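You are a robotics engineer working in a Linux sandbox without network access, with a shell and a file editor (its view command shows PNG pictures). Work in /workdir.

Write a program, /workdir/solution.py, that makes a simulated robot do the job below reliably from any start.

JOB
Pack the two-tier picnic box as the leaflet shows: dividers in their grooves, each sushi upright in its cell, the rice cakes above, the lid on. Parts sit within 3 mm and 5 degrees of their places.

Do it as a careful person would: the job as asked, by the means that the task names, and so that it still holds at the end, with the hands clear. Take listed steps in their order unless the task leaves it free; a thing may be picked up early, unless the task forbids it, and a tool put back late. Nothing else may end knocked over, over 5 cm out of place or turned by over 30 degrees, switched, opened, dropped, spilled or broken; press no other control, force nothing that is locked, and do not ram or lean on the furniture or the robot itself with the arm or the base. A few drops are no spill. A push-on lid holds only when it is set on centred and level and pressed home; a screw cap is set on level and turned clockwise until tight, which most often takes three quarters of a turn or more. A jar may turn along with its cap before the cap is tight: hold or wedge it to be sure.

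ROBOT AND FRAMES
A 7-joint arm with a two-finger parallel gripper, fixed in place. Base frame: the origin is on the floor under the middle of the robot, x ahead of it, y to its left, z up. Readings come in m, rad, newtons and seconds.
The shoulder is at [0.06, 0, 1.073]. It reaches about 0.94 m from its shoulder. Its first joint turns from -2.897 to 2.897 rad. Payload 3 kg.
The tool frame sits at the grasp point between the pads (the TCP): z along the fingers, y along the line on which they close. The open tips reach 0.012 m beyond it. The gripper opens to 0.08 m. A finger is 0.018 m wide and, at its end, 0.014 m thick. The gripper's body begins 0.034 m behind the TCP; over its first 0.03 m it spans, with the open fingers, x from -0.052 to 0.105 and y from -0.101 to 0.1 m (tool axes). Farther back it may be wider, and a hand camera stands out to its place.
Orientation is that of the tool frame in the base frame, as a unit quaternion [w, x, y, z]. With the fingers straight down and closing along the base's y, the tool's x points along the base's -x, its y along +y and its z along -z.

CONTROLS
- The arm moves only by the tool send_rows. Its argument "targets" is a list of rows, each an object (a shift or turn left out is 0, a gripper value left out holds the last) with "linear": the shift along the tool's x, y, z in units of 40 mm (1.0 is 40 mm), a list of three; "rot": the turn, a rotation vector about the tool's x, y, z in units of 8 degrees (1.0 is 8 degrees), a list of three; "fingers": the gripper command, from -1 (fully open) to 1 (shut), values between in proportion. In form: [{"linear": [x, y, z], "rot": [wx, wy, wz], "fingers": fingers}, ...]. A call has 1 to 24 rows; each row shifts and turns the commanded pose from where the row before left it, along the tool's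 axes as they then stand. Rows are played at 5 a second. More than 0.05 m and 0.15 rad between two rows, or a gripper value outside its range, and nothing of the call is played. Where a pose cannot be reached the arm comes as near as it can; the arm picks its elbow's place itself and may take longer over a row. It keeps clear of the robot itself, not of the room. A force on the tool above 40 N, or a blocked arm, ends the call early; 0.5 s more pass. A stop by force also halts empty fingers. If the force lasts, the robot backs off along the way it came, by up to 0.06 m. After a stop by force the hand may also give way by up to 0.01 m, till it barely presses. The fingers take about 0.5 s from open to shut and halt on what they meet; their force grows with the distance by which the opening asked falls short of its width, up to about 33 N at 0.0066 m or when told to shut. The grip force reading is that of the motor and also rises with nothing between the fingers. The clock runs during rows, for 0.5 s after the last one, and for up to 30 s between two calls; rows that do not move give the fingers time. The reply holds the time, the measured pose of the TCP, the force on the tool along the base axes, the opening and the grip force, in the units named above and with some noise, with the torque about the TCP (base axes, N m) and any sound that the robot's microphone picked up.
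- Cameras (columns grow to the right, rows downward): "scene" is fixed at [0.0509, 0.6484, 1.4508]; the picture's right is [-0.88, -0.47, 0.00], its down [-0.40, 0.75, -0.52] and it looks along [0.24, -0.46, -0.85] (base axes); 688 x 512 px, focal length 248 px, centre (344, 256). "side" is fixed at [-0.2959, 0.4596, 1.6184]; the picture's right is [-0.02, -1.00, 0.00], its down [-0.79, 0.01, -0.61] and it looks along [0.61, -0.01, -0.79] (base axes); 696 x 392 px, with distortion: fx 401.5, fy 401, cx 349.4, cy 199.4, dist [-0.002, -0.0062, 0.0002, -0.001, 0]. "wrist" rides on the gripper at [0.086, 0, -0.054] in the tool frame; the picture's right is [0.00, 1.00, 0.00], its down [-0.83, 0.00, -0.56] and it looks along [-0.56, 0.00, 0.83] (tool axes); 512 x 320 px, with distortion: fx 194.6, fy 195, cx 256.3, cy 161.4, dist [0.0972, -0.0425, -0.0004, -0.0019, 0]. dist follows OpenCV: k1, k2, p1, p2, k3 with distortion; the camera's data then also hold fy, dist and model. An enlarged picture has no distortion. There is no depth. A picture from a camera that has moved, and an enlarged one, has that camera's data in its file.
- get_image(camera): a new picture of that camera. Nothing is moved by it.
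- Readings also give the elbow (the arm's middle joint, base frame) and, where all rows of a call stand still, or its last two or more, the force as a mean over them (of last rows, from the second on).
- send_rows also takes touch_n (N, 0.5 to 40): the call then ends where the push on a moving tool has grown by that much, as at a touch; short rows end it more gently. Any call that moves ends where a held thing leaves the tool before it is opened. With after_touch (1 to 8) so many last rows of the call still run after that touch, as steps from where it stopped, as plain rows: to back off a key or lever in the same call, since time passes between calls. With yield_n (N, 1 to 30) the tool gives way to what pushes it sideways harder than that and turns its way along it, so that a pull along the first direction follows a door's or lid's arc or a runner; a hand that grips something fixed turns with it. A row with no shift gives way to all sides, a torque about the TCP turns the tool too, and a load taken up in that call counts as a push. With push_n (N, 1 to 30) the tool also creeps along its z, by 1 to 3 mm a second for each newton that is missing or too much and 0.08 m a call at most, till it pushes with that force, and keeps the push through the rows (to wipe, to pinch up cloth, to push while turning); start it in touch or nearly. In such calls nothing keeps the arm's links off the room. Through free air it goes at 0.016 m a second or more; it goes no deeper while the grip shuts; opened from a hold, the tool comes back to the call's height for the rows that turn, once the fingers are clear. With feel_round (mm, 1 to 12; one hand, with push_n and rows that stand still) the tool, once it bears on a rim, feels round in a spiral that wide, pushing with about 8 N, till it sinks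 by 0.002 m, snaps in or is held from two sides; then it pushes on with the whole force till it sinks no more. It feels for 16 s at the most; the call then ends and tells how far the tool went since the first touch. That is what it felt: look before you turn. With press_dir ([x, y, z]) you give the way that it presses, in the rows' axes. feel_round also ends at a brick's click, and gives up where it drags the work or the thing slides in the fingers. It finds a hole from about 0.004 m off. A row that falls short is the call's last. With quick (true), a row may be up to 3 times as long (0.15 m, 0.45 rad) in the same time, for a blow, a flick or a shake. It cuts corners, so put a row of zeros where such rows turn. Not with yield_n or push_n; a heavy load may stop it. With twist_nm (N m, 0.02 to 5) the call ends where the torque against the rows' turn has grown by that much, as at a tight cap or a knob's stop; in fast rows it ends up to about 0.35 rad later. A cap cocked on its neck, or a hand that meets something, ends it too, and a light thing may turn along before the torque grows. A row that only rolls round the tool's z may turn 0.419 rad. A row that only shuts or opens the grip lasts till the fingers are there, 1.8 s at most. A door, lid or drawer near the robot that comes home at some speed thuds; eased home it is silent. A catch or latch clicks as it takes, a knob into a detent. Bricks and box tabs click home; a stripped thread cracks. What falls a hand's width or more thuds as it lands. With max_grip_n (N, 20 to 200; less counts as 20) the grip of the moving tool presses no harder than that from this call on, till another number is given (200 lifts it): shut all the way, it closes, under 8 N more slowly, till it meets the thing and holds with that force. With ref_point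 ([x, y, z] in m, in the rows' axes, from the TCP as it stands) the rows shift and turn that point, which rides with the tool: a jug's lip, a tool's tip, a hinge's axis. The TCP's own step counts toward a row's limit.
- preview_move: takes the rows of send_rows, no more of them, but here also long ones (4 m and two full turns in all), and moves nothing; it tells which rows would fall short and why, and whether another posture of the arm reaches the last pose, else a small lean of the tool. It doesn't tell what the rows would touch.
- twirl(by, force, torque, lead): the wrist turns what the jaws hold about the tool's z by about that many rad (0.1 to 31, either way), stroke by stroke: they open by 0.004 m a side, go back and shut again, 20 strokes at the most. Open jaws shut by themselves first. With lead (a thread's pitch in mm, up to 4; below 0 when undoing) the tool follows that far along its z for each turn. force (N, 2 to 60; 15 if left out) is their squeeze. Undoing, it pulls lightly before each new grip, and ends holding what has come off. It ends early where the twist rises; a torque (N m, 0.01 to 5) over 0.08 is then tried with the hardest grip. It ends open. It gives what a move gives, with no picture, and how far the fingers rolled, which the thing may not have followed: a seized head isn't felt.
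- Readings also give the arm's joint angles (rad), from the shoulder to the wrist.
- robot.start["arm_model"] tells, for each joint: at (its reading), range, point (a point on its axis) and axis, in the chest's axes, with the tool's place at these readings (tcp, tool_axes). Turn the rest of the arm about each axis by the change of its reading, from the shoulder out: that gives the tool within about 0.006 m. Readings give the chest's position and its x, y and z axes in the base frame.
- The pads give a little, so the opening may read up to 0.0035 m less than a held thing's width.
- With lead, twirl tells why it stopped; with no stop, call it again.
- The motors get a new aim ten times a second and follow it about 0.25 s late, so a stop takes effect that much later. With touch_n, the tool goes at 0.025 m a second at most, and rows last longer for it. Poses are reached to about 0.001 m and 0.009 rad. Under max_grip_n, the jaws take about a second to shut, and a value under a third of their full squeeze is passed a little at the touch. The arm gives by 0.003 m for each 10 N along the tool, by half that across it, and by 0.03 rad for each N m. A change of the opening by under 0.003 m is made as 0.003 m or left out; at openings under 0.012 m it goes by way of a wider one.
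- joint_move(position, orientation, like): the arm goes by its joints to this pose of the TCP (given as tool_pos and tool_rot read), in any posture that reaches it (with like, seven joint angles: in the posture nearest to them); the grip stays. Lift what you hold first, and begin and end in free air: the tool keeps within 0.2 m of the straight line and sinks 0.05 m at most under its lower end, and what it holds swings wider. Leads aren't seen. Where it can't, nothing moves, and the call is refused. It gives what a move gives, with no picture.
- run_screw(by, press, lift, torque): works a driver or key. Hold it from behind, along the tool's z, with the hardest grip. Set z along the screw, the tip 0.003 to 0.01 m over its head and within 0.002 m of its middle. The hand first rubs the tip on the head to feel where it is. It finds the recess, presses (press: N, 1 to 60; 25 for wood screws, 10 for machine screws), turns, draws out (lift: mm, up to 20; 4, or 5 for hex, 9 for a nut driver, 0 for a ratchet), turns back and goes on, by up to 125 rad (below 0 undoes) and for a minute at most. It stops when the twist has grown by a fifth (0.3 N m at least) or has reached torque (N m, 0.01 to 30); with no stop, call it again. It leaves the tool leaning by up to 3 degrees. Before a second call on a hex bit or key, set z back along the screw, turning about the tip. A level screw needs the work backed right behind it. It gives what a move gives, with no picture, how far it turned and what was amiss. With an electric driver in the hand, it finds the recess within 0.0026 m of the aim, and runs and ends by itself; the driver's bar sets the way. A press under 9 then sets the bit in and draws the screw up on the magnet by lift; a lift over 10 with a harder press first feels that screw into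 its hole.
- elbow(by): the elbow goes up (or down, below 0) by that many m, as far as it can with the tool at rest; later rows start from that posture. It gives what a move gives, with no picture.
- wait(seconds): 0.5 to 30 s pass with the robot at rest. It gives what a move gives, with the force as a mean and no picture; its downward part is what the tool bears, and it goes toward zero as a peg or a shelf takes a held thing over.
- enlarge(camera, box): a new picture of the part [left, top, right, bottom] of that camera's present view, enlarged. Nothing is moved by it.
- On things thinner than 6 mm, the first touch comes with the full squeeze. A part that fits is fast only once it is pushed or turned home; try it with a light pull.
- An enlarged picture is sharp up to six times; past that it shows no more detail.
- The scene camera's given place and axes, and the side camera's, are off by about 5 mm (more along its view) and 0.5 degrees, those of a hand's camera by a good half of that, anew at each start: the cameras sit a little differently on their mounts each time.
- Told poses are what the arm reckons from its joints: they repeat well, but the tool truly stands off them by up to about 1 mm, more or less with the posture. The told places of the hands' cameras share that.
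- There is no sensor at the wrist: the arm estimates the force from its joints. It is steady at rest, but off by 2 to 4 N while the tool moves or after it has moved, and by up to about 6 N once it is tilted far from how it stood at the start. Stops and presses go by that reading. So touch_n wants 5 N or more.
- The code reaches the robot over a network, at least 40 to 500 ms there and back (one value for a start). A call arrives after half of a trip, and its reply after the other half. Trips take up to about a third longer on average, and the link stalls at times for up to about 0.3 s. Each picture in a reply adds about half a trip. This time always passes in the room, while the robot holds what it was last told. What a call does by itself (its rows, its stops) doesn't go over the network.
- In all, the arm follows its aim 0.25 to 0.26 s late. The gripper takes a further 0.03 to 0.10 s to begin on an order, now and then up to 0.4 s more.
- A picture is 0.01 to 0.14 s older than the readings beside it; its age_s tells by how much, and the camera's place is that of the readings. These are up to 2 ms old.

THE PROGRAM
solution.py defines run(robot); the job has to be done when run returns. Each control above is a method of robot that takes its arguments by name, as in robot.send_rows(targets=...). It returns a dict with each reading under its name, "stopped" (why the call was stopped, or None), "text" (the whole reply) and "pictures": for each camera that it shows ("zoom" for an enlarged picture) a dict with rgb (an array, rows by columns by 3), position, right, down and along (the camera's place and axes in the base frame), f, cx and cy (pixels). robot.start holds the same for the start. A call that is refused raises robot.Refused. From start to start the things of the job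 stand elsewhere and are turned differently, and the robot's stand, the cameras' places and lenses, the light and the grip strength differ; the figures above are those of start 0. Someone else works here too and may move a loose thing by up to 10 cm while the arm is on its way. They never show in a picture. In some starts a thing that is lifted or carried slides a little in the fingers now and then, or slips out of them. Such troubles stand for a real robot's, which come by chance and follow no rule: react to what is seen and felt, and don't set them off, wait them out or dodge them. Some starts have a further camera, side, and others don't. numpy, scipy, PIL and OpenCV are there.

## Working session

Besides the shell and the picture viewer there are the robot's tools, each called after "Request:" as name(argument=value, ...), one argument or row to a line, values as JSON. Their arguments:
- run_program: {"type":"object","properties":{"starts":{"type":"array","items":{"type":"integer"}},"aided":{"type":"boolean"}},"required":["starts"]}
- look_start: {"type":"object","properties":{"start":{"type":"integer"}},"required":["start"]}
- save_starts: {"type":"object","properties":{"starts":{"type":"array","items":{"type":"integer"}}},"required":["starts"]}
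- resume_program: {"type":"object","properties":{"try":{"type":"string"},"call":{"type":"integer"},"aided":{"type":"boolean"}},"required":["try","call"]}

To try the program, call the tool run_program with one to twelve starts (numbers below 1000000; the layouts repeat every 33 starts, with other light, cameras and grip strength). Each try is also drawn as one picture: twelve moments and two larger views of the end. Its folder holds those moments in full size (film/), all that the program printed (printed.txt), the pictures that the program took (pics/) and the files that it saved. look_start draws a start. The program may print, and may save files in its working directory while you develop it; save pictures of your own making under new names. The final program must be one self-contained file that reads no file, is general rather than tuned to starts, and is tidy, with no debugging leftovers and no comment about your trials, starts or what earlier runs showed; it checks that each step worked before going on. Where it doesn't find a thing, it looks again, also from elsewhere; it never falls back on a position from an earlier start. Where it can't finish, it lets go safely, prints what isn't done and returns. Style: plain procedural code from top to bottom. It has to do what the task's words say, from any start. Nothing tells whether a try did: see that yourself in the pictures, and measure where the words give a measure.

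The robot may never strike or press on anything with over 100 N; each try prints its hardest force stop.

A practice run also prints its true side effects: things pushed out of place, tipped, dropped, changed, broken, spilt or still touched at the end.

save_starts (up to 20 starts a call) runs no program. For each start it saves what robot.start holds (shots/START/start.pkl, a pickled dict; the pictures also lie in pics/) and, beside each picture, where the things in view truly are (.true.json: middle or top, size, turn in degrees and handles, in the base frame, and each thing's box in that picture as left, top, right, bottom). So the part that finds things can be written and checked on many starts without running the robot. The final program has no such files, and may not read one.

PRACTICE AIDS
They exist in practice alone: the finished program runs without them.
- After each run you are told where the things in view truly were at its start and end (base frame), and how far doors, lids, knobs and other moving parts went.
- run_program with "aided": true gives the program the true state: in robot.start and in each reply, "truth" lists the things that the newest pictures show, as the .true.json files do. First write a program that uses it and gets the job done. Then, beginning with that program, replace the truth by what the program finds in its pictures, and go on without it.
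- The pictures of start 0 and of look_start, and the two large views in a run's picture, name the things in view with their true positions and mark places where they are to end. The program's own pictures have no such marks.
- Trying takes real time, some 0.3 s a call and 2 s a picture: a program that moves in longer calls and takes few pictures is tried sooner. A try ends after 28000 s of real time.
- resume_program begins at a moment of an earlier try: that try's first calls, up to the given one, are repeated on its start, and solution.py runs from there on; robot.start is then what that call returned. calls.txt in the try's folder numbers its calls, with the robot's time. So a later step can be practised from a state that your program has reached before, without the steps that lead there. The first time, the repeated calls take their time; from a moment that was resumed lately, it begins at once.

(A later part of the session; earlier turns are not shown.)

```bash
cd /workdir && sed -n 315,430p dev/p7.py
```

```text
            slack = 2.5 * MM if kind in BOX else 5 * MM if target.host is None else 8 * MM
            seated = stopped and now.tool[2, 3] - tool[2, 3] < slack
        if seated:
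            let_go()
            offset = inverse(target_place(target)) @ thing.place
            relocate(thing, target_place(target) if kind not in FOOD else raised(thing.place, -offset[2, 3]))
            thing.host, thing.astray = target.host, False
            return
        rise(above[2, 3] + 5 * MM - now.tool[2, 3])
        check_grip()
        if kind in DIVIDER_LENGTH and target.host is not None:
            square_up()
    raise Trouble(f'the {kind} piece does not go into its place')


def stances(grip):
    """The ways that a held piece of food can be turned by leaning the hand, the most upright first."""
    return sorted(LEANS @ grip[:3, :3].T, key=lambda rotation: -rotation[2, 2])


def put_away():
    """Set what is held back on the table; food goes on a free spot, as nearly upright as can be."""
    thing = now.held
    if thing.kind not in FOOD:
        set_down(Target(None, thing.home))
        return find_dividers() if thing.kind in DIVIDER_LENGTH else None
    spot = free_spot(carried()[:3, 3])
    for rotation in stances(now.grip):
        target = Target(None, pose(spot - (SURFACES[thing.kind] @ rotation[2]).min() * UP, rotation))
        tools, costs = set_poses(thing.kind, target, now.grip)
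        if best_tool(tools, costs, now.release, hindrances(thing, target), 3.5 * MM, 2 * MM)[1] is not None:
            return set_down(target)
    raise Trouble(f'the {thing.kind} piece cannot be set down as it is held')


def easiest_grip(thing, grips, places):
    """The easiest of these grips on a thing in one of these poses, as (its pose, grip)."""
    points, best = surroundings(thing), (np.inf, None, None)
    for grip in sorted(grips, key=lambda grip: grip.cost):
        if grip.cost < best[0]:
            extra = grip.cost + (tilt(stances(grip.tool)[0]) / (12 * DEG) if len(places) > 1 else 0)
            cost, index = best_tool(places @ grip.tool, extra, grip.wide, points, 4 * MM, 0.8 * MM, best[0])
            if index is not None:
                best = cost, places[index], grip
    return best[1:]


def drag(thing, top, shift, depth):
    """Press the shut fingers lightly on a point on top of a thing, and slide it over what it lies on."""
    tools = np.array([pose(top - depth * UP - hand(heading, lean) @ [9 * MM * np.sign(lean), 0, 12 * MM], hand(heading, lean))
                      for heading, lean in product(np.arange(0, 360, 10) * DEG, np.arange(-30, 31, 6) * DEG)])
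    beneath = things(*DIVIDER_LENGTH) if thing.host is not None and thing.kind not in TIERS else []
    points = around(obstacles(thing, *beneath), top)
    index = best_tool(tools, 0, 0, np.vstack([points, points - shift]), 8 * MM, MM)[1]
    if index is None:
        raise Trouble(f'the fingers do not get at the {thing.kind} piece')
    tool = tools[index]
    travel(within_reach(raised(tool, 0.025)), 0)
    follow(line(now.tool, raised(tool, depth + 6 * MM), 0.01))
    settle(raised(tool, depth + 6 * MM))
    if thing.kind in DIVIDER_LENGTH and thing.astray:
        follow(line(now.tool, raised(tool, -8 * MM), 0.003), touch_n=5)
        tool = raised(now.tool, -1.2 * MM)
    moved = pose(tool[:3, 3] + shift, tool[:3, :3])
    follow(line(now.tool, tool, 0.002) + [tool] + line(tool, moved, max(MM, length(shift) / 8)) + [moved],
           touch_n=12 if thing.kind in FOOD else 25)
    rise(0.025)


def nudge(thing, distance):
    """Slide a thing that cannot be taken to where there is more room round it."""
    body = apply(thing.place, SURFACES[thing.kind])
    middle = centre(thing)
    points = around(obstacles(thing), middle, 0.13, 0.13)
    points = points[points[:, 2] > body[:, 2].min() + 5 * MM][::2, :2]

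    def crowding(shift):
        gaps = np.linalg.norm(points[:, None] - (body[::7] + shift)[:, :2], axis=2).min(1, initial=1)
        return np.sum(np.exp(-gaps / (10 * MM))) + 20 * length(middle + shift - now.shoulder)

    shift = min(distance * circle(1.0, 0.0, count=12)[0], key=crowding)
    thing.astray = True
    if thing.kind in FOOD:
        drag(thing, np.r_[middle[:2], body[:, 2].max()], shift, 3.6 * MM)
    else:
        drag(thing, middle + 3 * MM * UP + 0.3 * shift, shift, 0)


def restage(thing, pictures):
    """Move a piece of food to where it is easier to take, and stand it up."""
    place, grip = easiest_grip(thing, GRIPS[thing.kind], thing.place @ likenesses(thing.kind))
    if grip is None:
        place, grip = easiest_grip(thing, odd_food_grips(thing), thing.place[None])
    if grip is None:
        return nudge(thing, 8 * MM if over_box(centre(thing)) else 20 * MM)
    pick(thing, place, grip, pictures)
    put_away()


# ---------------------------------------------------------------- standing a fallen divider up

def lid_halves(lid):
    """The lid's frame at the top of its plate, for the two sides of its handle."""
    return raised(lid.place, LID_TOP) @ likenesses('lid')


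def tip_over_handle(lid):
    """Rest the flat divider on the corner of the lid's handle and let go: it tips, and leans on the handle."""
    thing = now.held
    rest = pose([0, HANDLE_HALF[1] - 9.5 * MM + DIVIDER_HEIGHT, HANDLE_TOP - LID_TOP + DIVIDER_THICKNESS / 2],
                turn([np.pi / 2, 0, 0]))
    tools = np.array([half @ rest @ twin @ now.grip for half, twin in product(lid_halves(lid), likenesses(thing.kind))])
    index = best_tool(tools, 0, FULL_OPENING, around(obstacles(lid), centre(lid)), 0.02, 2 * MM)[1]
    if index is None:
        raise Trouble('the handle of the lid is out of reach')
    travel(raised(tools[index], 0.03))
```

```bash
cd /workdir && cat dev/p6b.py; cat dev/dbg.py; cat dev/sm.py; cat dev/inj.py; cat dev/x15.py
```

```text
# ---------------------------------------------------------------- finding what has gone astray

LID_MARKS = [slab(HANDLE_HALF, LID_TOP, HANDLE_TOP)] + [
    (circle(radius, LID_TOP / MM)[0] + side * np.array([x, y, 0])) * MM
    for (x, y, radius), side in product(((-61, 47, 24), (-25, 56, 14), (-70, 6, 14)), (1, -1))]


def food_patches(kind):
    colour, (_, radius, shape) = tint(kind, True), FOOD[kind]
    profile, waist = SHAPES[shape]
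    ring = np.array([(0, 0), *profile, (profile[-1][0], 0)]) * MM
    walked = np.r_[0, np.cumsum(np.linalg.norm(np.diff(ring, axis=0), axis=1))]
    stops = np.column_stack([np.interp(np.linspace(0, walked[-1], 23), walked, axis) for axis in ring.T])
    for row, (low, high) in enumerate(zip(stops, stops[1:])):
        (z, r), (dz, dr) = (low + high) / 2, high - low
        if shape == 'roll':
            shade = 'black' if z < (waist - 0.2) * MM or r > ROLL_RICE else 'rice' if r > radius else colour
        else:
            shade = colour if z > waist * MM or shape == 'cake' and z < 0.2 * MM else 'rice'
        count = int(3 + 0.8 * r / MM)
        for way in circle(1.0, 0.0, count=count)[0] @ spin(row):
            yield r * way + z * UP, (dz * way - dr * UP) * 2 * np.pi * r / count, shade


def box_patches(box, counts, top, sides, weight=1):
    size = (box[-1] - box[0]) / counts
    for cell, axis, side in product(product(*map(range, counts)), range(3), (0, 1)):
        if cell[axis] == side * (counts[axis] - 1):
            point, normal = box[0] + (np.array(cell) + 0.5) * size, np.zeros(3)
            point[axis], normal[axis] = box[-side][axis], weight * (2 * side - 1) * size.prod() / size[axis]
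            yield point, normal, top if normal[2] > 0 else sides


def skin(kind):
    """Patches of a thing's surface about its middle: their places, outward normals times area, and colours."""
    if kind in FOOD:
        patches = food_patches(kind)
    elif kind in DIVIDER_LENGTH:
        patches = box_patches(corners(*extent(kind)), (18, 1, 5), 'gold', 'gold')
    elif kind == 'lid':
        patches = [*box_patches(slab(TIER_HALF, 3 * MM, LID_TOP), (10, 9, 1), 'black', 'black'),
                   *box_patches(LID_MARKS[0], (6, 2, 2), 'red', 'red', 8)]
    else:
        patches = box_patches(slab(TIER_RED_HALF, 0, TIER_RED_TOP), (9, 8, 2), 'red', 'black')
    points, normals, shades = map(np.array, zip(*patches))
    return points - extent(kind).mean(0), 4 * normals / np.linalg.norm(normals, axis=1).sum(), shades


def unexplained(picture, thing, colour=None):
    """A mask of the picture without the other things that could hide this one, or show this colour of it."""
    mask = np.ones_like(picture.open_view)
    for other in sorted(now.things, key=lambda other: other.place[2, 3]):
        if other is thing or other.astray:
            continue
        cover(picture, apply(other.place, hull(other.kind, 1.5 * MM)), mask, 0)
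        if other.kind in TIERS and colour != 'red':
            cover(picture, apply(other.place, slab(TIER_INNER_HALF, TIER_HEIGHT, TIER_HEIGHT)), mask, 1)
        if other.kind == 'lid' and colour != 'black':
            cover(picture, apply(other.place, hull('lid', 2 * MM)), mask, 1)
            for mark in LID_MARKS if colour in ('gold', 'egg') else LID_MARKS[:1]:
                cover(picture, apply(other.place, mark), mask, 0)
    if len(now.leaflet) and colour:
        cover(picture, now.leaflet[now.leaflet[:, 2] > now.table + 0.025], mask, 0)
    return mask & picture.open_view


def evidence(picture, thing, colour, size):
    """A map of how much each pixel speaks for or against a patch of a thing that has this colour."""
    match = likeness(picture, colour)
    worth = np.full_like(match, {'rice': 0.1, 'black': 0.6}.get(colour, 1.0))
    for other in things(*BOX) if colour == 'rice' else []:
        cover(picture, apply(other.place, hull(other.kind, -3 * MM)), worth, 0.8)
    rarity = 1 - gaussian_filter(match, size, truncate=2)
    return (match * (0.3 + worth * rarity) - 0.3) * unexplained(picture, thing, colour)


def locate(thing, pictures, point, reach):
    """The pose, within reach of a point, in which a thing best accounts for the colours in the pictures."""
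    points, normals, shades = skin(thing.kind)
    colours, layer = np.unique(shades, return_inverse=True)
    chance, maps, seeds = np.random.default_rng(0), [], []
    for picture in pictures:
        size = (0.12 if thing.kind in BOX else 0.022) * picture.focal[0] / length(point - camera(picture)[:3, 3])
        layers = np.stack([evidence(picture, thing, colour, size) for colour in colours])
        maps.append(np.pad(layers, ((0, 0), (1, 1), (1, 1))))
        weights = np.maximum(layers.max(0), 0).ravel().astype(float) ** 2 + 1e-6
        rows, columns = np.divmod(chance.choice(weights.size, 20000, p=weights / weights.sum()), picture.size[0])
        seeds.append(onto_level(picture, np.c_[columns, rows], now.table + 0.12 * chance.random((20000, 1)) ** 2))

    def merits(middles, turns):
        total = 0
        for picture, layers in zip(pictures, maps):
            spots = project(picture, middles[:, None] + points @ turns.transpose(0, 2, 1))[0]
            columns, rows = np.clip(spots + 1.5, 0, picture.size + 1).astype(int).transpose(2, 0, 1)
            sight = camera(picture)[:3, 3] - middles
            nearness = np.clip((camera(picture)[2, 3] - point[2]) / sight[:, 2:], 0, 1.6) ** 2
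            sight = nearness * unit(np.einsum('nij,ni->nj', turns, sight))
            total = total + np.sum(layers[layer, rows, columns] * np.maximum(sight @ normals.T, 0), 1) / len(pictures)
        bottom, support = middles[:, 2] + (turns[:, 2] @ points.T).min(1), now.table + 12 * MM
        for other in set(things(*BOX)) - {thing}:
            over = np.all(np.abs(apply(inverse(other.place), middles)[:, :2]) < TIER_HALF, 1)
            support = np.maximum(support, over * (other.place[2, 3] + extent(other.kind)[1, 2]))
        unsupported = np.abs(bottom - np.clip(bottom, now.table - MM, support))
        return total - 40 * unsupported - (np.linalg.norm((middles - point)[:, :2], axis=1) > reach)

    seeds = np.vstack(seeds)
    seeds = seeds[np.linalg.norm((seeds - point)[:, :2], axis=1) < reach]
    middles = chance.permutation(np.vstack([seeds, [point]]))[:6000]
    ranges = [1, 0.5, 1] if thing.kind in FOOD else [1, 0.1, 0.2] if thing.kind in BOX else [1, 0.06, 1]
    turns = Rotation.from_euler('ZYX', chance.uniform(-np.pi, np.pi, (len(middles), 3)) * ranges).as_matrix()
    nimble = 1.5 / np.maximum(np.linalg.norm(np.abs(points).max(0) * (1 - np.eye(3)), axis=1), 0.018)
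    for step in np.geomspace(7, 0.4, 14) * MM:
        kept = int(10 + 30 * step / MM)
        best = np.resize(np.argsort(-merits(middles, turns))[:kept], 900)
        steps = step * (np.arange(900) > kept)[:, None] * chance.random((900, 1)) ** 0.5
        middles = middles[best] + steps * chance.normal(size=(900, 3))
        turns = turns[best] @ turn(steps * nimble * chance.normal(size=(900, 3)))
    return pose(middles[0] - turns[0] @ extent(thing.kind).mean(0), turns[0]), merits(middles[:1], turns[:1])[0]


def turned_about_middle(kind, place, vector):
    middle = extent(kind).mean(0)
    return place @ pose(middle - turn(vector) @ middle, turn(vector))


def fit_freely(thing, pictures):
    """The pose of a rigid thing near its supposed one, however it lies, and how well it matches."""
    kind, thin = thing.kind, thing.kind in DIVIDER_LENGTH

    def best(starts):
        return max((fit(pictures, model(kind), start, 2 * FREE, np.r_[COARSE[thin:], MM]) for start in starts),
                   key=lambda result: result[1])

    tilts = product((0, 35, -35, 90), [0]) if thin else product((0, 15, -15), repeat=2)
    starts = thing.place, locate(thing, pictures, centre(thing), 0.05)[0]
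    place, share = best(turned_about_middle(kind, start, np.array([*angles, 0]) * DEG) for start, angles in product(starts, tilts))
    if thin:
        place, share = best(nudged(place, [along * MM, 0, 0, 0, 0, 0]) for along in (0, -15, 15, -30, 30))
        twins = [place, turned_about_middle(kind, place, [np.pi, 0, 0])]
        place = min(twins, key=tilt) if kind == 'plain' else max(
            twins, key=lambda twin: sum(notches(picture, twin, kind) for picture in pictures))
    return place, share


def measure(thing):
    """Measure a thing from two sides, however it lies. Returns the pictures, or None if it is not there."""
    kind, boxed = thing.kind, over_box(centre(thing))
    if kind in DIVIDER_LENGTH:
        pictures = views_of(thing, 0.2, 3, 26 * DEG, across(thing, (0, -20, 20)), 25 * MM)
    else:
        pictures = views_of(thing, 0.16 if kind in FOOD else 0.27, slant=(22 if boxed else 32) * DEG)
    if kind in FOOD:
        for picture in pictures if boxed else []:
            picture.open_view = unexplained(picture, thing)
        place, merit = fit_food(kind, pictures, centre(thing), boxed)
    else:
        place, merit = fit_freely(thing, pictures)
    if merit < 0.55:
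        return None
    relocate(thing, place if kind in FOOD else facing(place, thing.place[:3, 1]))
    return pictures


def seek(thing):
    """Find a thing, near its last place first and then all over the table. Returns the close pictures."""
    last = centre(thing)
    spots = [np.r_[(now.shoulder + 0.55 * spin(now.table_bearing + offset * DEG)[:, 0])[:2], now.table]
             for offset in (-45, -15, 15, 45)]
    for point, reach in [(last, 0.16)] + [(spot, 0.3) for spot in sorted(spots, key=lambda spot: length(spot - last))]:
        pictures = []
        for _ in range(3):
            travel(viewpoint(point, 0.1 + reach * 0.8, 22 * DEG, earlier=pictures, but=stack(thing)), FULL_OPENING)
            pictures.append(look())
        for _ in range(3):
            place, merit = locate(thing, pictures, point, reach)
            if merit < 0.08:
                break
            relocate(thing, place if thing.kind in FOOD else facing(place, thing.place[:3, 1]))
            close = measure(thing)
            if close:
                return close
            for picture in pictures:
                cover(picture, apply(place, hull(thing.kind, 4 * MM)), picture.open_view, 0)
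    raise Trouble(f'the {thing.kind} piece is not to be found')


# ======== debug hooks (not part of the final program)
import time as _time, pickle as _pickle, traceback as _tb
np.set_printoptions(precision=1, suppress=True, linewidth=200)
_LOG = open('log.txt', 'w'); _S = SimpleNamespace(t=0, call=0, pic=0, truth=[], depth=0, recs=[], raw=None)
def _log(*a):
    print(f'[{_S.t:6.1f} c{_S.call} p{_S.pic}]' + ' ' * _S.depth, *a, file=_LOG, flush=True)
def _ps(T): return f"{np.round(T[:3,3]*1000,1)} y{np.degrees(bearing(T[:3,0])):.1f} t{np.degrees(angle_between(T[:3,2],UP)):.1f}"
_NAMES = dict(lower='lower', upper='upper', lid='lid', long='long', short='short', plain='plain', tuna='tuna', salmon='salmon', egg='egg', cucumber='cucumber', plum='plum', pink='pink', green='green')
def _err(kind, place):
    c = apply(place, extent(kind).mean(0)); T = [t for t in _S.truth if _NAMES[kind] in t['name']]
    if not T: return ''
    t = min(T, key=lambda t: length(c - t['centre']))
    if length(c - t['centre']) > 0.15: return ''
    return f"ERR{(c - t['centre']) * 1e3} tilt{t['tilt']}" + ('' if kind in FOOD else f" dyaw{wrap(bearing(place[:3,0]) / DEG - t['yaw'], 180):.1f}")
class _Proxy:
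    def __init__(s, r): s._r = r
    def __getattr__(s, n):
        f = getattr(s._r, n)
        if n in ('start', 'Refused'): return f
        def g(**k):
            r = f(**k); _S.call += 1; _S.t = r.get('time_s', _S.t)
            if n in ('get_image', 'enlarge'):
                _S.pic += 1
                if 'truth' in r: _S.truth = r['truth']
            if n in ('elbow', 'joint_move'): _log('POSTURE', n, now.joints, np.array(r['joint angles']))
            if 'out of reach' in r.get('text', ''): _log('SHORT', r['text'].split('out of reach')[1][:130].replace('\n', ' '))
            if r.get('stopped'): _log('STOP', n, len(k.get('targets', [])), {a: b for a, b in k.items() if a != 'targets'}, r['stopped'][:110], 'F', np.array(r['ft_force']))
            for line_ in r.get('text', '').split('\n'):
                if 'sound' in line_.lower() or 'heard' in line_.lower(): _log('SOUND', line_[:120])
            return r
        return g
def _wrap(name, after=None, before=None):
    f = globals()[name]
    def g(*a, **k):
        if before: _log(name, before(*a, **k))
        _S.depth += 1; t0 = _time.process_time()
        try: r = f(*a, **k)
        except Trouble as e:
            _log(name, 'TROUBLE', e); raise
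        finally: _S.depth -= 1
        if after: _log(name, '->', after(r, *a, **k), f'({_time.process_time() - t0:.1f}s)')
        return r
    globals()[name] = g
_develop = develop
def develop(raw, gains, on_hand):
    p = _develop(raw, gains, on_hand); p.raw = raw; p.n = _S.pic; return p
def _rec(tag, pics, **k):
    _S.recs.append(dict(tag=tag, t=_S.t, pics=[dict(raw=p.raw, tool=p.tool, opening=p.opening, view=np.packbits(p.open_view), n=p.n) for p in pics], correction=now.correction, gains=now.gains, table=getattr(now, 'table', 0), truth=_S.truth, **k))
_fit = fit
def fit(pictures, model_, start, spread, reaches, pads=()):
    import sys
    r = _fit(pictures, model_, start, spread, reaches, pads); who = sys._getframe(1).f_code.co_name
    if who in _WATCH:
        L = sys._getframe(1).f_locals; th = L.get('thing') or (now.held if who == 'match_end' and spread[1] == 0 else None) or L.get('tier') or L.get('far')
        d = inverse(start) @ r[0]
        _log('fit', who, th.kind, f'share {r[1]:.2f} d{d[:3,3]*1e3} r{turn_vector(d[:3,:3])/DEG}', _err(th.kind, r[0]))
        _rec(who, pictures, kind=th.kind, start=start, place=r[0], share=r[1])
    return r
_WATCH = {'match_end', 'check_grip', 'pick', 'track', 'examine', 'calibrate', 'survey', 'inspect', 'refit', 'unmoved'}
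def _ff(r, kind, pictures, middle, boxed):
    _rec('food', pictures, kind=kind, start=pose(middle, np.eye(3)), place=r[0], share=r[1], boxed=boxed, things=_things()); return f'{kind} {r[1]:.2f} {_ps(r[0])} {_err(kind, r[0])}'
_wrap('fit_food', _ff)
_wrap('survey', lambda r: f'table {now.table*1e3:.1f} leaflet {len(now.leaflet)} corr {now.correction[:3,3]*1e3} {turn_vector(now.correction[:3,:3])/DEG}\n' + '\n'.join(f'      {t.kind} {_ps(t.place)} d{length((centre(t)-now.shoulder)[:2]):.3f}' for t in now.things))
_wrap('find_dividers', lambda r: [t.kind for t in loose(*DIVIDER_LENGTH)])
_wrap('pack', None, lambda s: f'==================== {s}')
def _gs(g):
    z = g[:3, 2]; return f'lean {np.degrees(angle_between(z, -UP)):.0f} at {g[:3,3]*1e3}'
_wrap('plan', lambda r, *a: f'{r[0]:.1f} ' + (_gs(r[2].tool) + f' worldlean {np.degrees(angle_between((r[1] @ r[2].tool)[:3,2], -UP)):.0f}' if r[2] else ''))
_wrap('pick', lambda r, *a: f'opening {now.opening*1e3:.1f} squeeze {now.squeeze:.1f}')
_wrap('restage', None, lambda *a: '')
_wrap('square_up', None, lambda *a: ''); _wrap('put_away', None, lambda *a: '')
_wrap('notches', lambda r, *a: round(r, 2))
_wrap('search', lambda r, *a: r)
def _lg():
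    _S.j3 = 0
    h = [t for t in things(*TIERS) if t is not now.held]; h = min(h, key=lambda t: length((carried() - t.place)[:3, 3] - 0.02 * UP))
    return f'{now.held.kind} rel {h.kind} {_ps(inverse(h.place) @ carried())} F{now.force} open {now.opening*1e3:.1f} sq {now.squeeze:.1f}'
_wrap('let_go', None, _lg)
_wrap('inspect', lambda r, th, tg: f'{_ps(inverse(target_place(tg)) @ th.place)} share {_S.recs[-1]["share"]:.2f}'); _wrap('drag', None, lambda th, t, s, d: f'{s*1e3} {d*1e3:.1f}'); _wrap('unmoved', lambda r, *a: r); _wrap('close_softly', lambda r, *a: f'{now.opening*1e3:.1f} {now.squeeze:.1f}')
def _things(): return [(t.kind, t.place.copy(), t.astray) for t in now.things]
def _lo(r, th, pictures, point, reach):
    _rec('locate', pictures, kind=th.kind, start=pose(point, np.eye(3)), reach=reach, place=r[0], share=r[1], things=_things()); return f'{th.kind} {r[1]:.2f} {_ps(r[0])} {_err(th.kind, r[0])}'
def _fr(r, th, pictures):
    _rec('free', pictures, kind=th.kind, start=th.place, place=r[0], share=r[1], things=_things()); return f'{th.kind} {r[1]:.2f} {_ps(r[0])} {_err(th.kind, r[0])}'
def _where(th):
    t = things('lower')[0]; c = apply(inverse(t.place), centre(th)) * 1e3
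    return f'{th.kind} t{tilt(th.place) / DEG:.0f} ' + (f'tier{np.round(c).astype(int)}' if np.all(np.abs(c[:2]) < 100) else f'{"box" if over_box(centre(th)) and th.kind not in BOX else "table"} z{c[2]:.0f}')
_wrap('locate', _lo); _wrap('fit_freely', _fr); _wrap('seek', lambda r, th: _where(th)); _wrap('landed', lambda r, th: r)
_wrap('easiest_grip', lambda r, *a: f'{r[1].cost:.1f} hold {r[1].hold*1e3:.1f} {_gs(r[1].tool)} world {_gs(r[0] @ r[1].tool)}' if r[1] else None)
for _n in ('tip_over_handle', 'push_upright', 'lay_flat', 'nudge', 'give_up'): _wrap(_n, None, lambda *a: '')
_wrap('overlap', None); _wrap('advance'); _wrap('drop_held', None, lambda: now.held.kind)
_wrap('travel'); _wrap('set_down'); _wrap('examine')
_run = run
def run(robot):
    t0 = _time.time()
    try: _run(_Proxy(robot))
    except Exception: _log(_tb.format_exc()); print(_tb.format_exc()[-120:])
    _log('END real', round(_time.time() - t0), 'cpu', round(_time.process_time()))
    _pickle.dump(dict(recs=_S.recs, now={k: v for k, v in vars(now).items() if k in ('shoulder', 'table', 'mount', 'leaflet', 'rails')}), open('recs.pkl', 'wb'))
# sm.py [-q] RUN... : one line per placing (-q: only lines with events)
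import sys,re
quiet='-q' in sys.argv
def flush(out):
    if not quiet or re.search('!!|restage|square|POSTURE|SHORT|STOP|SOUND|Trace',out): print(re.sub(r'\s+',' ',out).replace('[ ','[').replace('the ','').replace(' piece',''))
for run in [a for a in sys.argv[1:] if a!='-q']:
    print('##',run); out=''
    for l in open(f'/workdir/runs/{run}/log.txt'):
        b=l[l.index(']')+1:].strip() if l.startswith('[') else l.strip(); s=''; at=(re.search(r'c\d+ p\d+',l) or [''])[0]
        if b.startswith('pack ='): flush(out); out=at+' '+b.split("'")[1]
        elif b.startswith('plan ->') and not quiet: s='|'+re.sub(r' at .*worldlean','/',b[8:]).split('(')[0].replace('lean ','').replace('/ ','/') if out.count('|')<3 else ''
        elif b.startswith('fit check_grip') and not quiet: s='g'+re.search(r'share (\S+)',b).group(1)[1:]
        elif b.startswith('unmoved -> False'): s='MOVED'
        elif b.startswith('EXP INJECT'): s='INJ'
        elif b.startswith('EXP'): s=b
        elif b.startswith('drag ['): s='drag'
        elif b.startswith('seek ->'): s='<'+at.split()[1]+' '+b[8:b.rindex('(')].strip()+'>'
        elif b.startswith('landed -> True'): s='landed'
        elif b.startswith('easiest_grip -> None'): s='nogrip'
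        elif b.startswith(('fit_food','fit_freely')) and float(b.split()[3])<0.55: s='bad'+b.split()[3][1:]
        elif b.startswith(('restage','square_up','put_away','tip_over','push_up','lay_flat','nudge','give_up','POSTURE','SHORT')) and 'TROUBLE' not in b: s=b[:30]
        elif b.startswith('STOP') and 'touch' not in b and 'left the tool' not in b: s=b[:70]
        elif b.startswith('let_go') and not quiet: s='let'+re.search(r'\[.*?\]',b).group(0)
        elif b.startswith('inspect ->') and not quiet: s='=>'+b[11:b.rindex(' ',0,b.index(' y')-2)]+'] '+b.split('share')[1].split()[0][1:]
        elif b.startswith('advance TROUBLE'): s='!!'+at.split()[0]+b[15:]+';'
        elif 'Traceback' in b or 'Error' in b or b.startswith('END'): s='!! '+b
        if s: out+=' '+s
    flush(out)

# ---- fault injection (practice only): let go of the load somewhere on its way
_INJ = SimpleNamespace(rng=None, rate={}, armed=None, left=99, after=None, count=0)
_follow, _pick = follow, pick
def pick(thing, place, grip, pictures):
    _INJ.rng = _INJ.rng or np.random.default_rng(int(abs(now.shoulder[2] + now.table_bearing) * 1e6) + _SEED)
    _INJ.armed = None; _pick(thing, place, grip, pictures)
    group = 'food' if thing.kind in FOOD else 'div' if thing.kind in DIVIDER_LENGTH else thing.kind
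    if _INJ.left and _INJ.rng.random() < _INJ.rate.get(group, 0) and not getattr(thing, 'was_dropped', 0):
        _INJ.armed = _INJ.rng.uniform(*_SPAN)
def follow(tools, opening=None, **options):
    if now.held is None or _INJ.armed is None or len(tools) < 5 or options: return _follow(tools, opening, **options)
    k = max(1, int(_INJ.armed * len(tools))); _INJ.armed = None; _INJ.left -= 1; _INJ.count += 1; was = now.opening; now.held.was_dropped = 1
    rows, last = [], now.tool
    for t in tools[:k + 3][:24]:
        c = inverse(last) @ t; s, w = c[:3, 3], turn_vector(c[:3, :3]); f = min(1, 0.049 / max(length(s), 1e-9), 0.148 / max(length(w), 1e-9))
        rows.append({'linear': (f * s / 0.04).tolist(), 'rot': (f * w / (8 * DEG)).tolist()}); last = t
    rows[min(k, len(rows) - 1)]['fingers'] = finger_command(was + 12 * MM)
    keep(now.robot.send_rows(targets=rows)); set_opening(was if now.held.kind in FOOD else 0)
    _log('EXP INJECT', now.held.kind, k, len(tools), _ps(carried()))
    return 'injected'
_SEED, _SPAN = 0, (0.1, 1.0)
_INJ.rate = {'food': 0.45, 'div': 0.0, 'lid': 1.0, 'upper': 0.7}
_pick2 = pick
def pick(thing, *a):
    global _SPAN
    _SPAN = (0.05, 0.5) if thing.kind in FOOD and thing.kind not in ('pink', 'green') else (0.2, 1.0)
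    return _pick2(thing, *a)
```

```bash
cd /workdir && awk '/c34[0-9] p|c3[5-9][0-9] p|c4[0-2][0-9] p/' runs/038_start1/log.txt | cut -c1-200 | head -70; echo; awk '/c37[0-9] p|c3[8-9][0-9] p|c4[0-6][0-9] p/' runs/038_start4/log.txt | cut -c1-200 | head -70
```

```text
[ 546.2 c343 p110]    close_softly -> 30.4 1.1 (0.0s)
[ 547.8 c345 p111]    fit check_grip salmon share 0.81 d[-0.2  0.   0. ] r[-0.   1.7  0. ] ERR[ 0.9 -2.2 -0. ] tilt0
[ 547.8 c345 p111]   pick -> opening 30.4 squeeze 1.6 (0.1s)
[ 550.9 c347 p111]     EXP INJECT salmon 3 24 [167.7 604.1 804.8] y131.9 t0.1
[ 550.9 c348 p112]     fit check_grip salmon share 0.00 d[0. 0. 0.] r[0. 0. 0.] ERR[ 32.7 -19.1  65.1] tilt0
[ 550.9 c348 p112]     drop_held salmon
[ 550.9 c348 p112]      drop_held TROUBLE the salmon piece is not in the fingers
[ 550.9 c348 p112]     travel TROUBLE the salmon piece is not in the fingers
[ 550.9 c348 p112]    set_down TROUBLE the salmon piece is not in the fingers
[ 550.9 c348 p112]   pack TROUBLE the salmon piece is not in the fingers
[ 550.9 c348 p112]  advance TROUBLE the salmon piece is not in the fingers
[ 563.9 c355 p115]   locate -> salmon 0.12 [139.3 616.4 743.6] y-93.2 t28.3 ERR[-0.3 -0.7  2.1] tilt0 (0.8s)
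[ 573.0 c359 p117]   fit_food -> salmon 0.94 [135.1 620.9 739.3] y0.0 t0.0 ERR[ 0.1 -1.1 -0.6] tilt0 (0.1s)
[ 573.0 c359 p117]  seek -> salmon t0 table z12 (1.3s)
[ 573.0 c359 p117]  landed -> False (0.0s)
[ 573.0 c359 p117]  pack ==================== ('salmon', 'lower', -60, 52, 8, 0)
[ 583.3 c366 p120]    fit_food -> salmon 0.95 [135.1 620.8 739.7] y0.0 t0.0 ERR[ 0.1 -1.2 -0.2] tilt0 (0.1s)
[ 583.3 c366 p120]   plan -> 5.6 lean 6 at [-4.8  0.  21.5] worldlean 6 (1.5s)
[ 586.2 c368 p121]    fit pick salmon share 1.00 d[0. 0. 0.] r[-0.  0. -0.] ERR[ 0.1 -1.2 -0.2] tilt0
[ 586.2 c368 p121]    fit pick salmon share 0.82 d[-0.1  0.4  0.2] r[-0.  0. -0.] ERR[-0.1 -0.8  0. ] tilt0
[ 592.9 c374 p121]     STOP send_rows 1 {} stopped in row 1: the held thing left the tool; the commanded pose is now the measured one F [1.3 0.5 0.9]
[ 597.3 c378 p121]    close_softly -> 30.4 2.3 (0.0s)
[ 598.9 c380 p122]    fit check_grip salmon share 0.75 d[-0.4  0.  -0.9] r[-0.   2.7 -0. ] ERR[-0.2 -0.7 -0.7] tilt1
[ 598.9 c380 p122]   pick -> opening 30.4 squeeze 2.0 (0.1s)
[ 604.5 c382 p123]     fit unmoved lower share 1.00 d[-0.5 -0.3  0. ] r[0.  0.  0.1] ERR[-0.4 -1.2 -0.6] tilt0 dyaw-0.1
[ 604.5 c382 p123]    unmoved -> True (0.0s)
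[ 604.5 c383 p124]    fit check_grip salmon share 0.83 d[-0.8  0.1 -0. ] r[-0.   1.1  0. ] ERR[-0.8 -2.   0.3] tilt1
[ 609.9 c387 p124]    let_go salmon rel lower [-59.6  52.7  24.9] y128.1 t0.2 F[-0.8  1.5  1.1] open 30.4 sq 2.4
[ 616.0 c392 p125]    fit refit lower share 1.00 d[-0.1 -0.5 -0. ] r[0. 0. 0.] ERR[-0.2 -1.6 -0.6] tilt0 dyaw-0.1
[ 616.0 c393 p126]    fit inspect salmon share 0.83 d[-0.2 -2.1 -0. ] r[0. 0. 0.] ERR[-0.1 -1.2 -0.5] tilt0
[ 616.0 c393 p126]   inspect -> [ 1.7 -0.9 -0. ] y45.1 t0.0 share 0.83 (0.1s)
[ 616.0 c393 p126]   drag [-0.7  2.2  0. ] 3.6
[ 627.0 c399 p127]    fit refit lower share 0.99 d[-0.1  0.   0. ] r[ 0. -0.  0.] ERR[-0.2 -1.5 -0.6] tilt0 dyaw-0.1
[ 627.0 c400 p128]    fit inspect salmon share 0.88 d[-0.3  0.3 -0. ] r[ 0. -0. -0.] ERR[-0.1 -2.  -0.5] tilt0
[ 627.0 c400 p128]   inspect -> [-0.4 -0.  -0. ] y45.1 t0.0 share 0.88 (0.1s)
[ 627.0 c400 p128]  pack ==================== ('salmon', 'lower', 60, -52, 8, 0)
[ 637.1 c406 p131]    fit_food -> salmon 0.04 [141.4 620.5 739.4] y0.0 t0.0  (0.1s)
[ 637.1 c406 p131]    examine TROUBLE the salmon piece is not where it was
[ 637.1 c406 p131]   pack TROUBLE the salmon piece is not where it was
[ 637.1 c406 p131]  advance TROUBLE the salmon piece is not where it was
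[ 650.2 c413 p134]   locate -> salmon 0.01 [ 99.4 475.5 775.8] y46.4 t139.3  (0.8s)
[ 669.3 c420 p137]   locate -> salmon 0.11 [444.4 433.  766.9] y163.6 t145.9 ERR[-90.1  14.5  -8.7] tilt0 (0.9s)
[ 681.1 c425 p139]   fit_food -> salmon 0.04 [451.9 430.5 741.3] y0.0 t0.0 ERR[-90.1  14.5  -8.6] tilt0 (0.1s)
[ 681.1 c425 p139]   locate -> salmon 0.10 [435.5 576.  772.8] y-57.2 t133.1  (0.8s)

[ 563.4 c370 p110]    close_softly -> 31.6 0.1 (0.0s)
[ 565.0 c372 p111]    fit check_grip salmon share 0.72 d[-0.8  0.  -0.9] r[0.  2.1 0. ] ERR[0.2 0.4 0.2] tilt0
[ 565.0 c372 p111]   pick -> opening 31.6 squeeze 0.1 (0.1s)
[ 569.0 c374 p111]     EXP INJECT salmon 8 27 [200.2 562.1 807.3] y51.5 t0.2
[ 569.0 c375 p112]     fit check_grip salmon share 0.00 d[0. 0. 0.] r[0. 0. 0.] ERR[ 73.3 -18.3  65.5] tilt17
[ 569.0 c375 p112]     drop_held salmon
[ 569.0 c375 p112]      drop_held TROUBLE the salmon piece is not in the fingers
[ 569.0 c375 p112]     travel TROUBLE the salmon piece is not in the fingers
[ 569.0 c375 p112]    set_down TROUBLE the salmon piece is not in the fingers
[ 569.0 c375 p112]   pack TROUBLE the salmon piece is not in the fingers
[ 569.0 c375 p112]  advance TROUBLE the salmon piece is not in the fingers
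[ 582.0 c382 p115]   locate -> salmon 0.58 [131.9 579.4 743.4] y21.9 t16.9 ERR[0.4 1.5 0.9] tilt17 (0.9s)
[ 590.6 c386 p117]   fit_food -> salmon 0.87 [131.7 578.7 743.6] y6.9 t17.5 ERR[0.6 1.5 1. ] tilt17 (0.6s)
[ 590.6 c386 p117]  seek -> salmon t17 table z14 (1.7s)
[ 590.6 c386 p117]  landed -> False (0.0s)
[ 590.6 c386 p117]  pack ==================== ('salmon', 'lower', -60, 52, 8, 0)
[ 600.8 c393 p120]    fit_food -> salmon 0.89 [131.4 578.4 743.3] y2.1 t17.0 ERR[0.4 1.3 0.7] tilt17 (0.6s)
[ 600.8 c393 p120]   plan -> 5.7 lean 12 at [-5.6  0.  21. ] worldlean 6 (1.4s)
[ 606.4 c395 p121]    fit pick salmon share 0.99 d[ 0. -0.  0.] r[0. 0. 0.] ERR[0.4 1.3 0.7] tilt17
[ 606.4 c395 p121]    fit pick salmon share 0.84 d[ 0.  -0.3  0.2] r[-0. -0.  0.] ERR[0.6 1.6 1. ] tilt17
[ 615.5 c402 p121]    close_softly -> 31.6 0.5 (0.0s)
[ 617.0 c404 p122]    fit check_grip salmon share 0.95 d[ 0.4  0.1 -0.6] r[-0.   1.3 -0. ] ERR[1.2 0.7 0.7] tilt16
[ 617.0 c404 p122]   pick -> opening 31.6 squeeze 0.7 (0.1s)
[ 621.9 c406 p123]     fit unmoved lower share 1.00 d[ 0.7 -0.5 -0. ] r[ 0.   0.  -0.2] ERR[0.7 0.1 0.9] tilt0 dyaw0.1
[ 621.9 c406 p123]    unmoved -> True (0.0s)
[ 621.9 c407 p124]    fit check_grip salmon share 0.90 d[-0.2  0.  -0.4] r[-0.   1.5 -0. ] ERR[ 0.4  0.6 -0. ] tilt2
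[ 627.2 c411 p124]    let_go salmon rel lower [-59.9  52.7  26.4] y127.9 t0.3 F[-1.1 -0.9  0.2] open 31.6 sq 0.7
[ 633.5 c416 p125]    fit refit lower share 1.00 d[ 0.8 -0.2 -0. ] r[ 0.   0.  -0.2] ERR[1.  0.1 1. ] tilt0 dyaw0.0
[ 633.5 c417 p126]    fit inspect salmon share 0.67 d[ 1.5  2.1 -0. ] r[-0.  0. -0.] ERR[0.3 1.  1.1] tilt0
[ 633.5 c417 p126]   inspect -> [-1.3  2.9 -0. ] y69.0 t0.0 share 0.67 (0.1s)
[ 633.5 c417 p126]   drag [-2.7 -2.7  0. ] 3.6
[ 647.3 c426 p127]    fit refit lower share 1.00 d[ 0.2 -0.4 -0. ] r[ 0.  0. -0.] ERR[ 0.7 -0.2  1. ] tilt0 dyaw-0.0
[ 647.3 c427 p128]    fit inspect salmon share 0.61 d[-0.7 -0.3 -0. ] r[-0.  0.  0.] ERR[0.1 1.2 1.1] tilt0
[ 647.3 c427 p128]   inspect -> [ 0.  -0.7 -0. ] y69.0 t0.0 share 0.61 (0.1s)
[ 647.3 c427 p128]  pack ==================== ('salmon', 'lower', 60, -52, 8, 0)
[ 658.1 c433 p131]    fit_food -> salmon 0.45 [144.6 614.5 769.7] y119.4 t149.3 ERR[32.6 -0.6  2.6] tilt160 (0.4s)
[ 658.1 c433 p131]    examine TROUBLE the salmon piece is not where it was
[ 658.1 c433 p131]   pack TROUBLE the salmon piece is not where it was
[ 658.1 c433 p131]  advance TROUBLE the salmon piece is not where it was
[ 671.1 c440 p134]   locate -> salmon 0.01 [ 63.7 500.4 772.3] y-123.1 t139.9 ERR[ -47.  -123.7    6.5] tilt160 (0.9s)
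[ 687.9 c447 p137]   locate -> salmon 0.11 [369.4 482.9 782.2] y54.8 t122.3  (1.0s)
[ 699.4 c452 p139]   fit_food -> salmon 0.04 [380.4 478.3 760.7] y0.0 t0.0  (0.3s)
[ 699.4 c452 p139]   locate -> salmon 0.07 [389.7 512.7 791.3] y147.0 t116.1  (0.9s)
[ 712.8 c458 p142]   locate -> salmon 0.13 [302.4 615.4 773.4] y66.7 t140.5  (1.0s)
[ 722.8 c462 p144]   fit_food -> salmon 0.04 [297.4 622.9 748.5] y0.0 t0.0  (0.2s)
[ 722.8 c462 p144]   locate -> salmon 0.11 [333.5 637.1 773.6] y65.0 t138.5  (0.9s)
[ 725.8 c463 p144]    POSTURE elbow [ 1.9  0.9 -0.9  1.7  0.8  1.   0.7] [ 1.4  0.7 -0.2  1.7  0.2  0.8  1.1]
[ 725.8 c463 p144]    SHORT , approached as far as the arm can: row 1 chest position: [0.0001, 0.0, 1.0731] chest axes: [[1.0, -0.0001, 0.0], [0.0001, 1.0, 0.
[ 733.4 c468 p146]   fit_food -> salmon 0.04 [328.6 645.  749.1] y0.0 t0.0  (0.1s)
[ 733.4 c468 p146]   locate -> salmon 0.11 [364.6 656.6 776.3] y62.5 t135.6  (0.8s)
```

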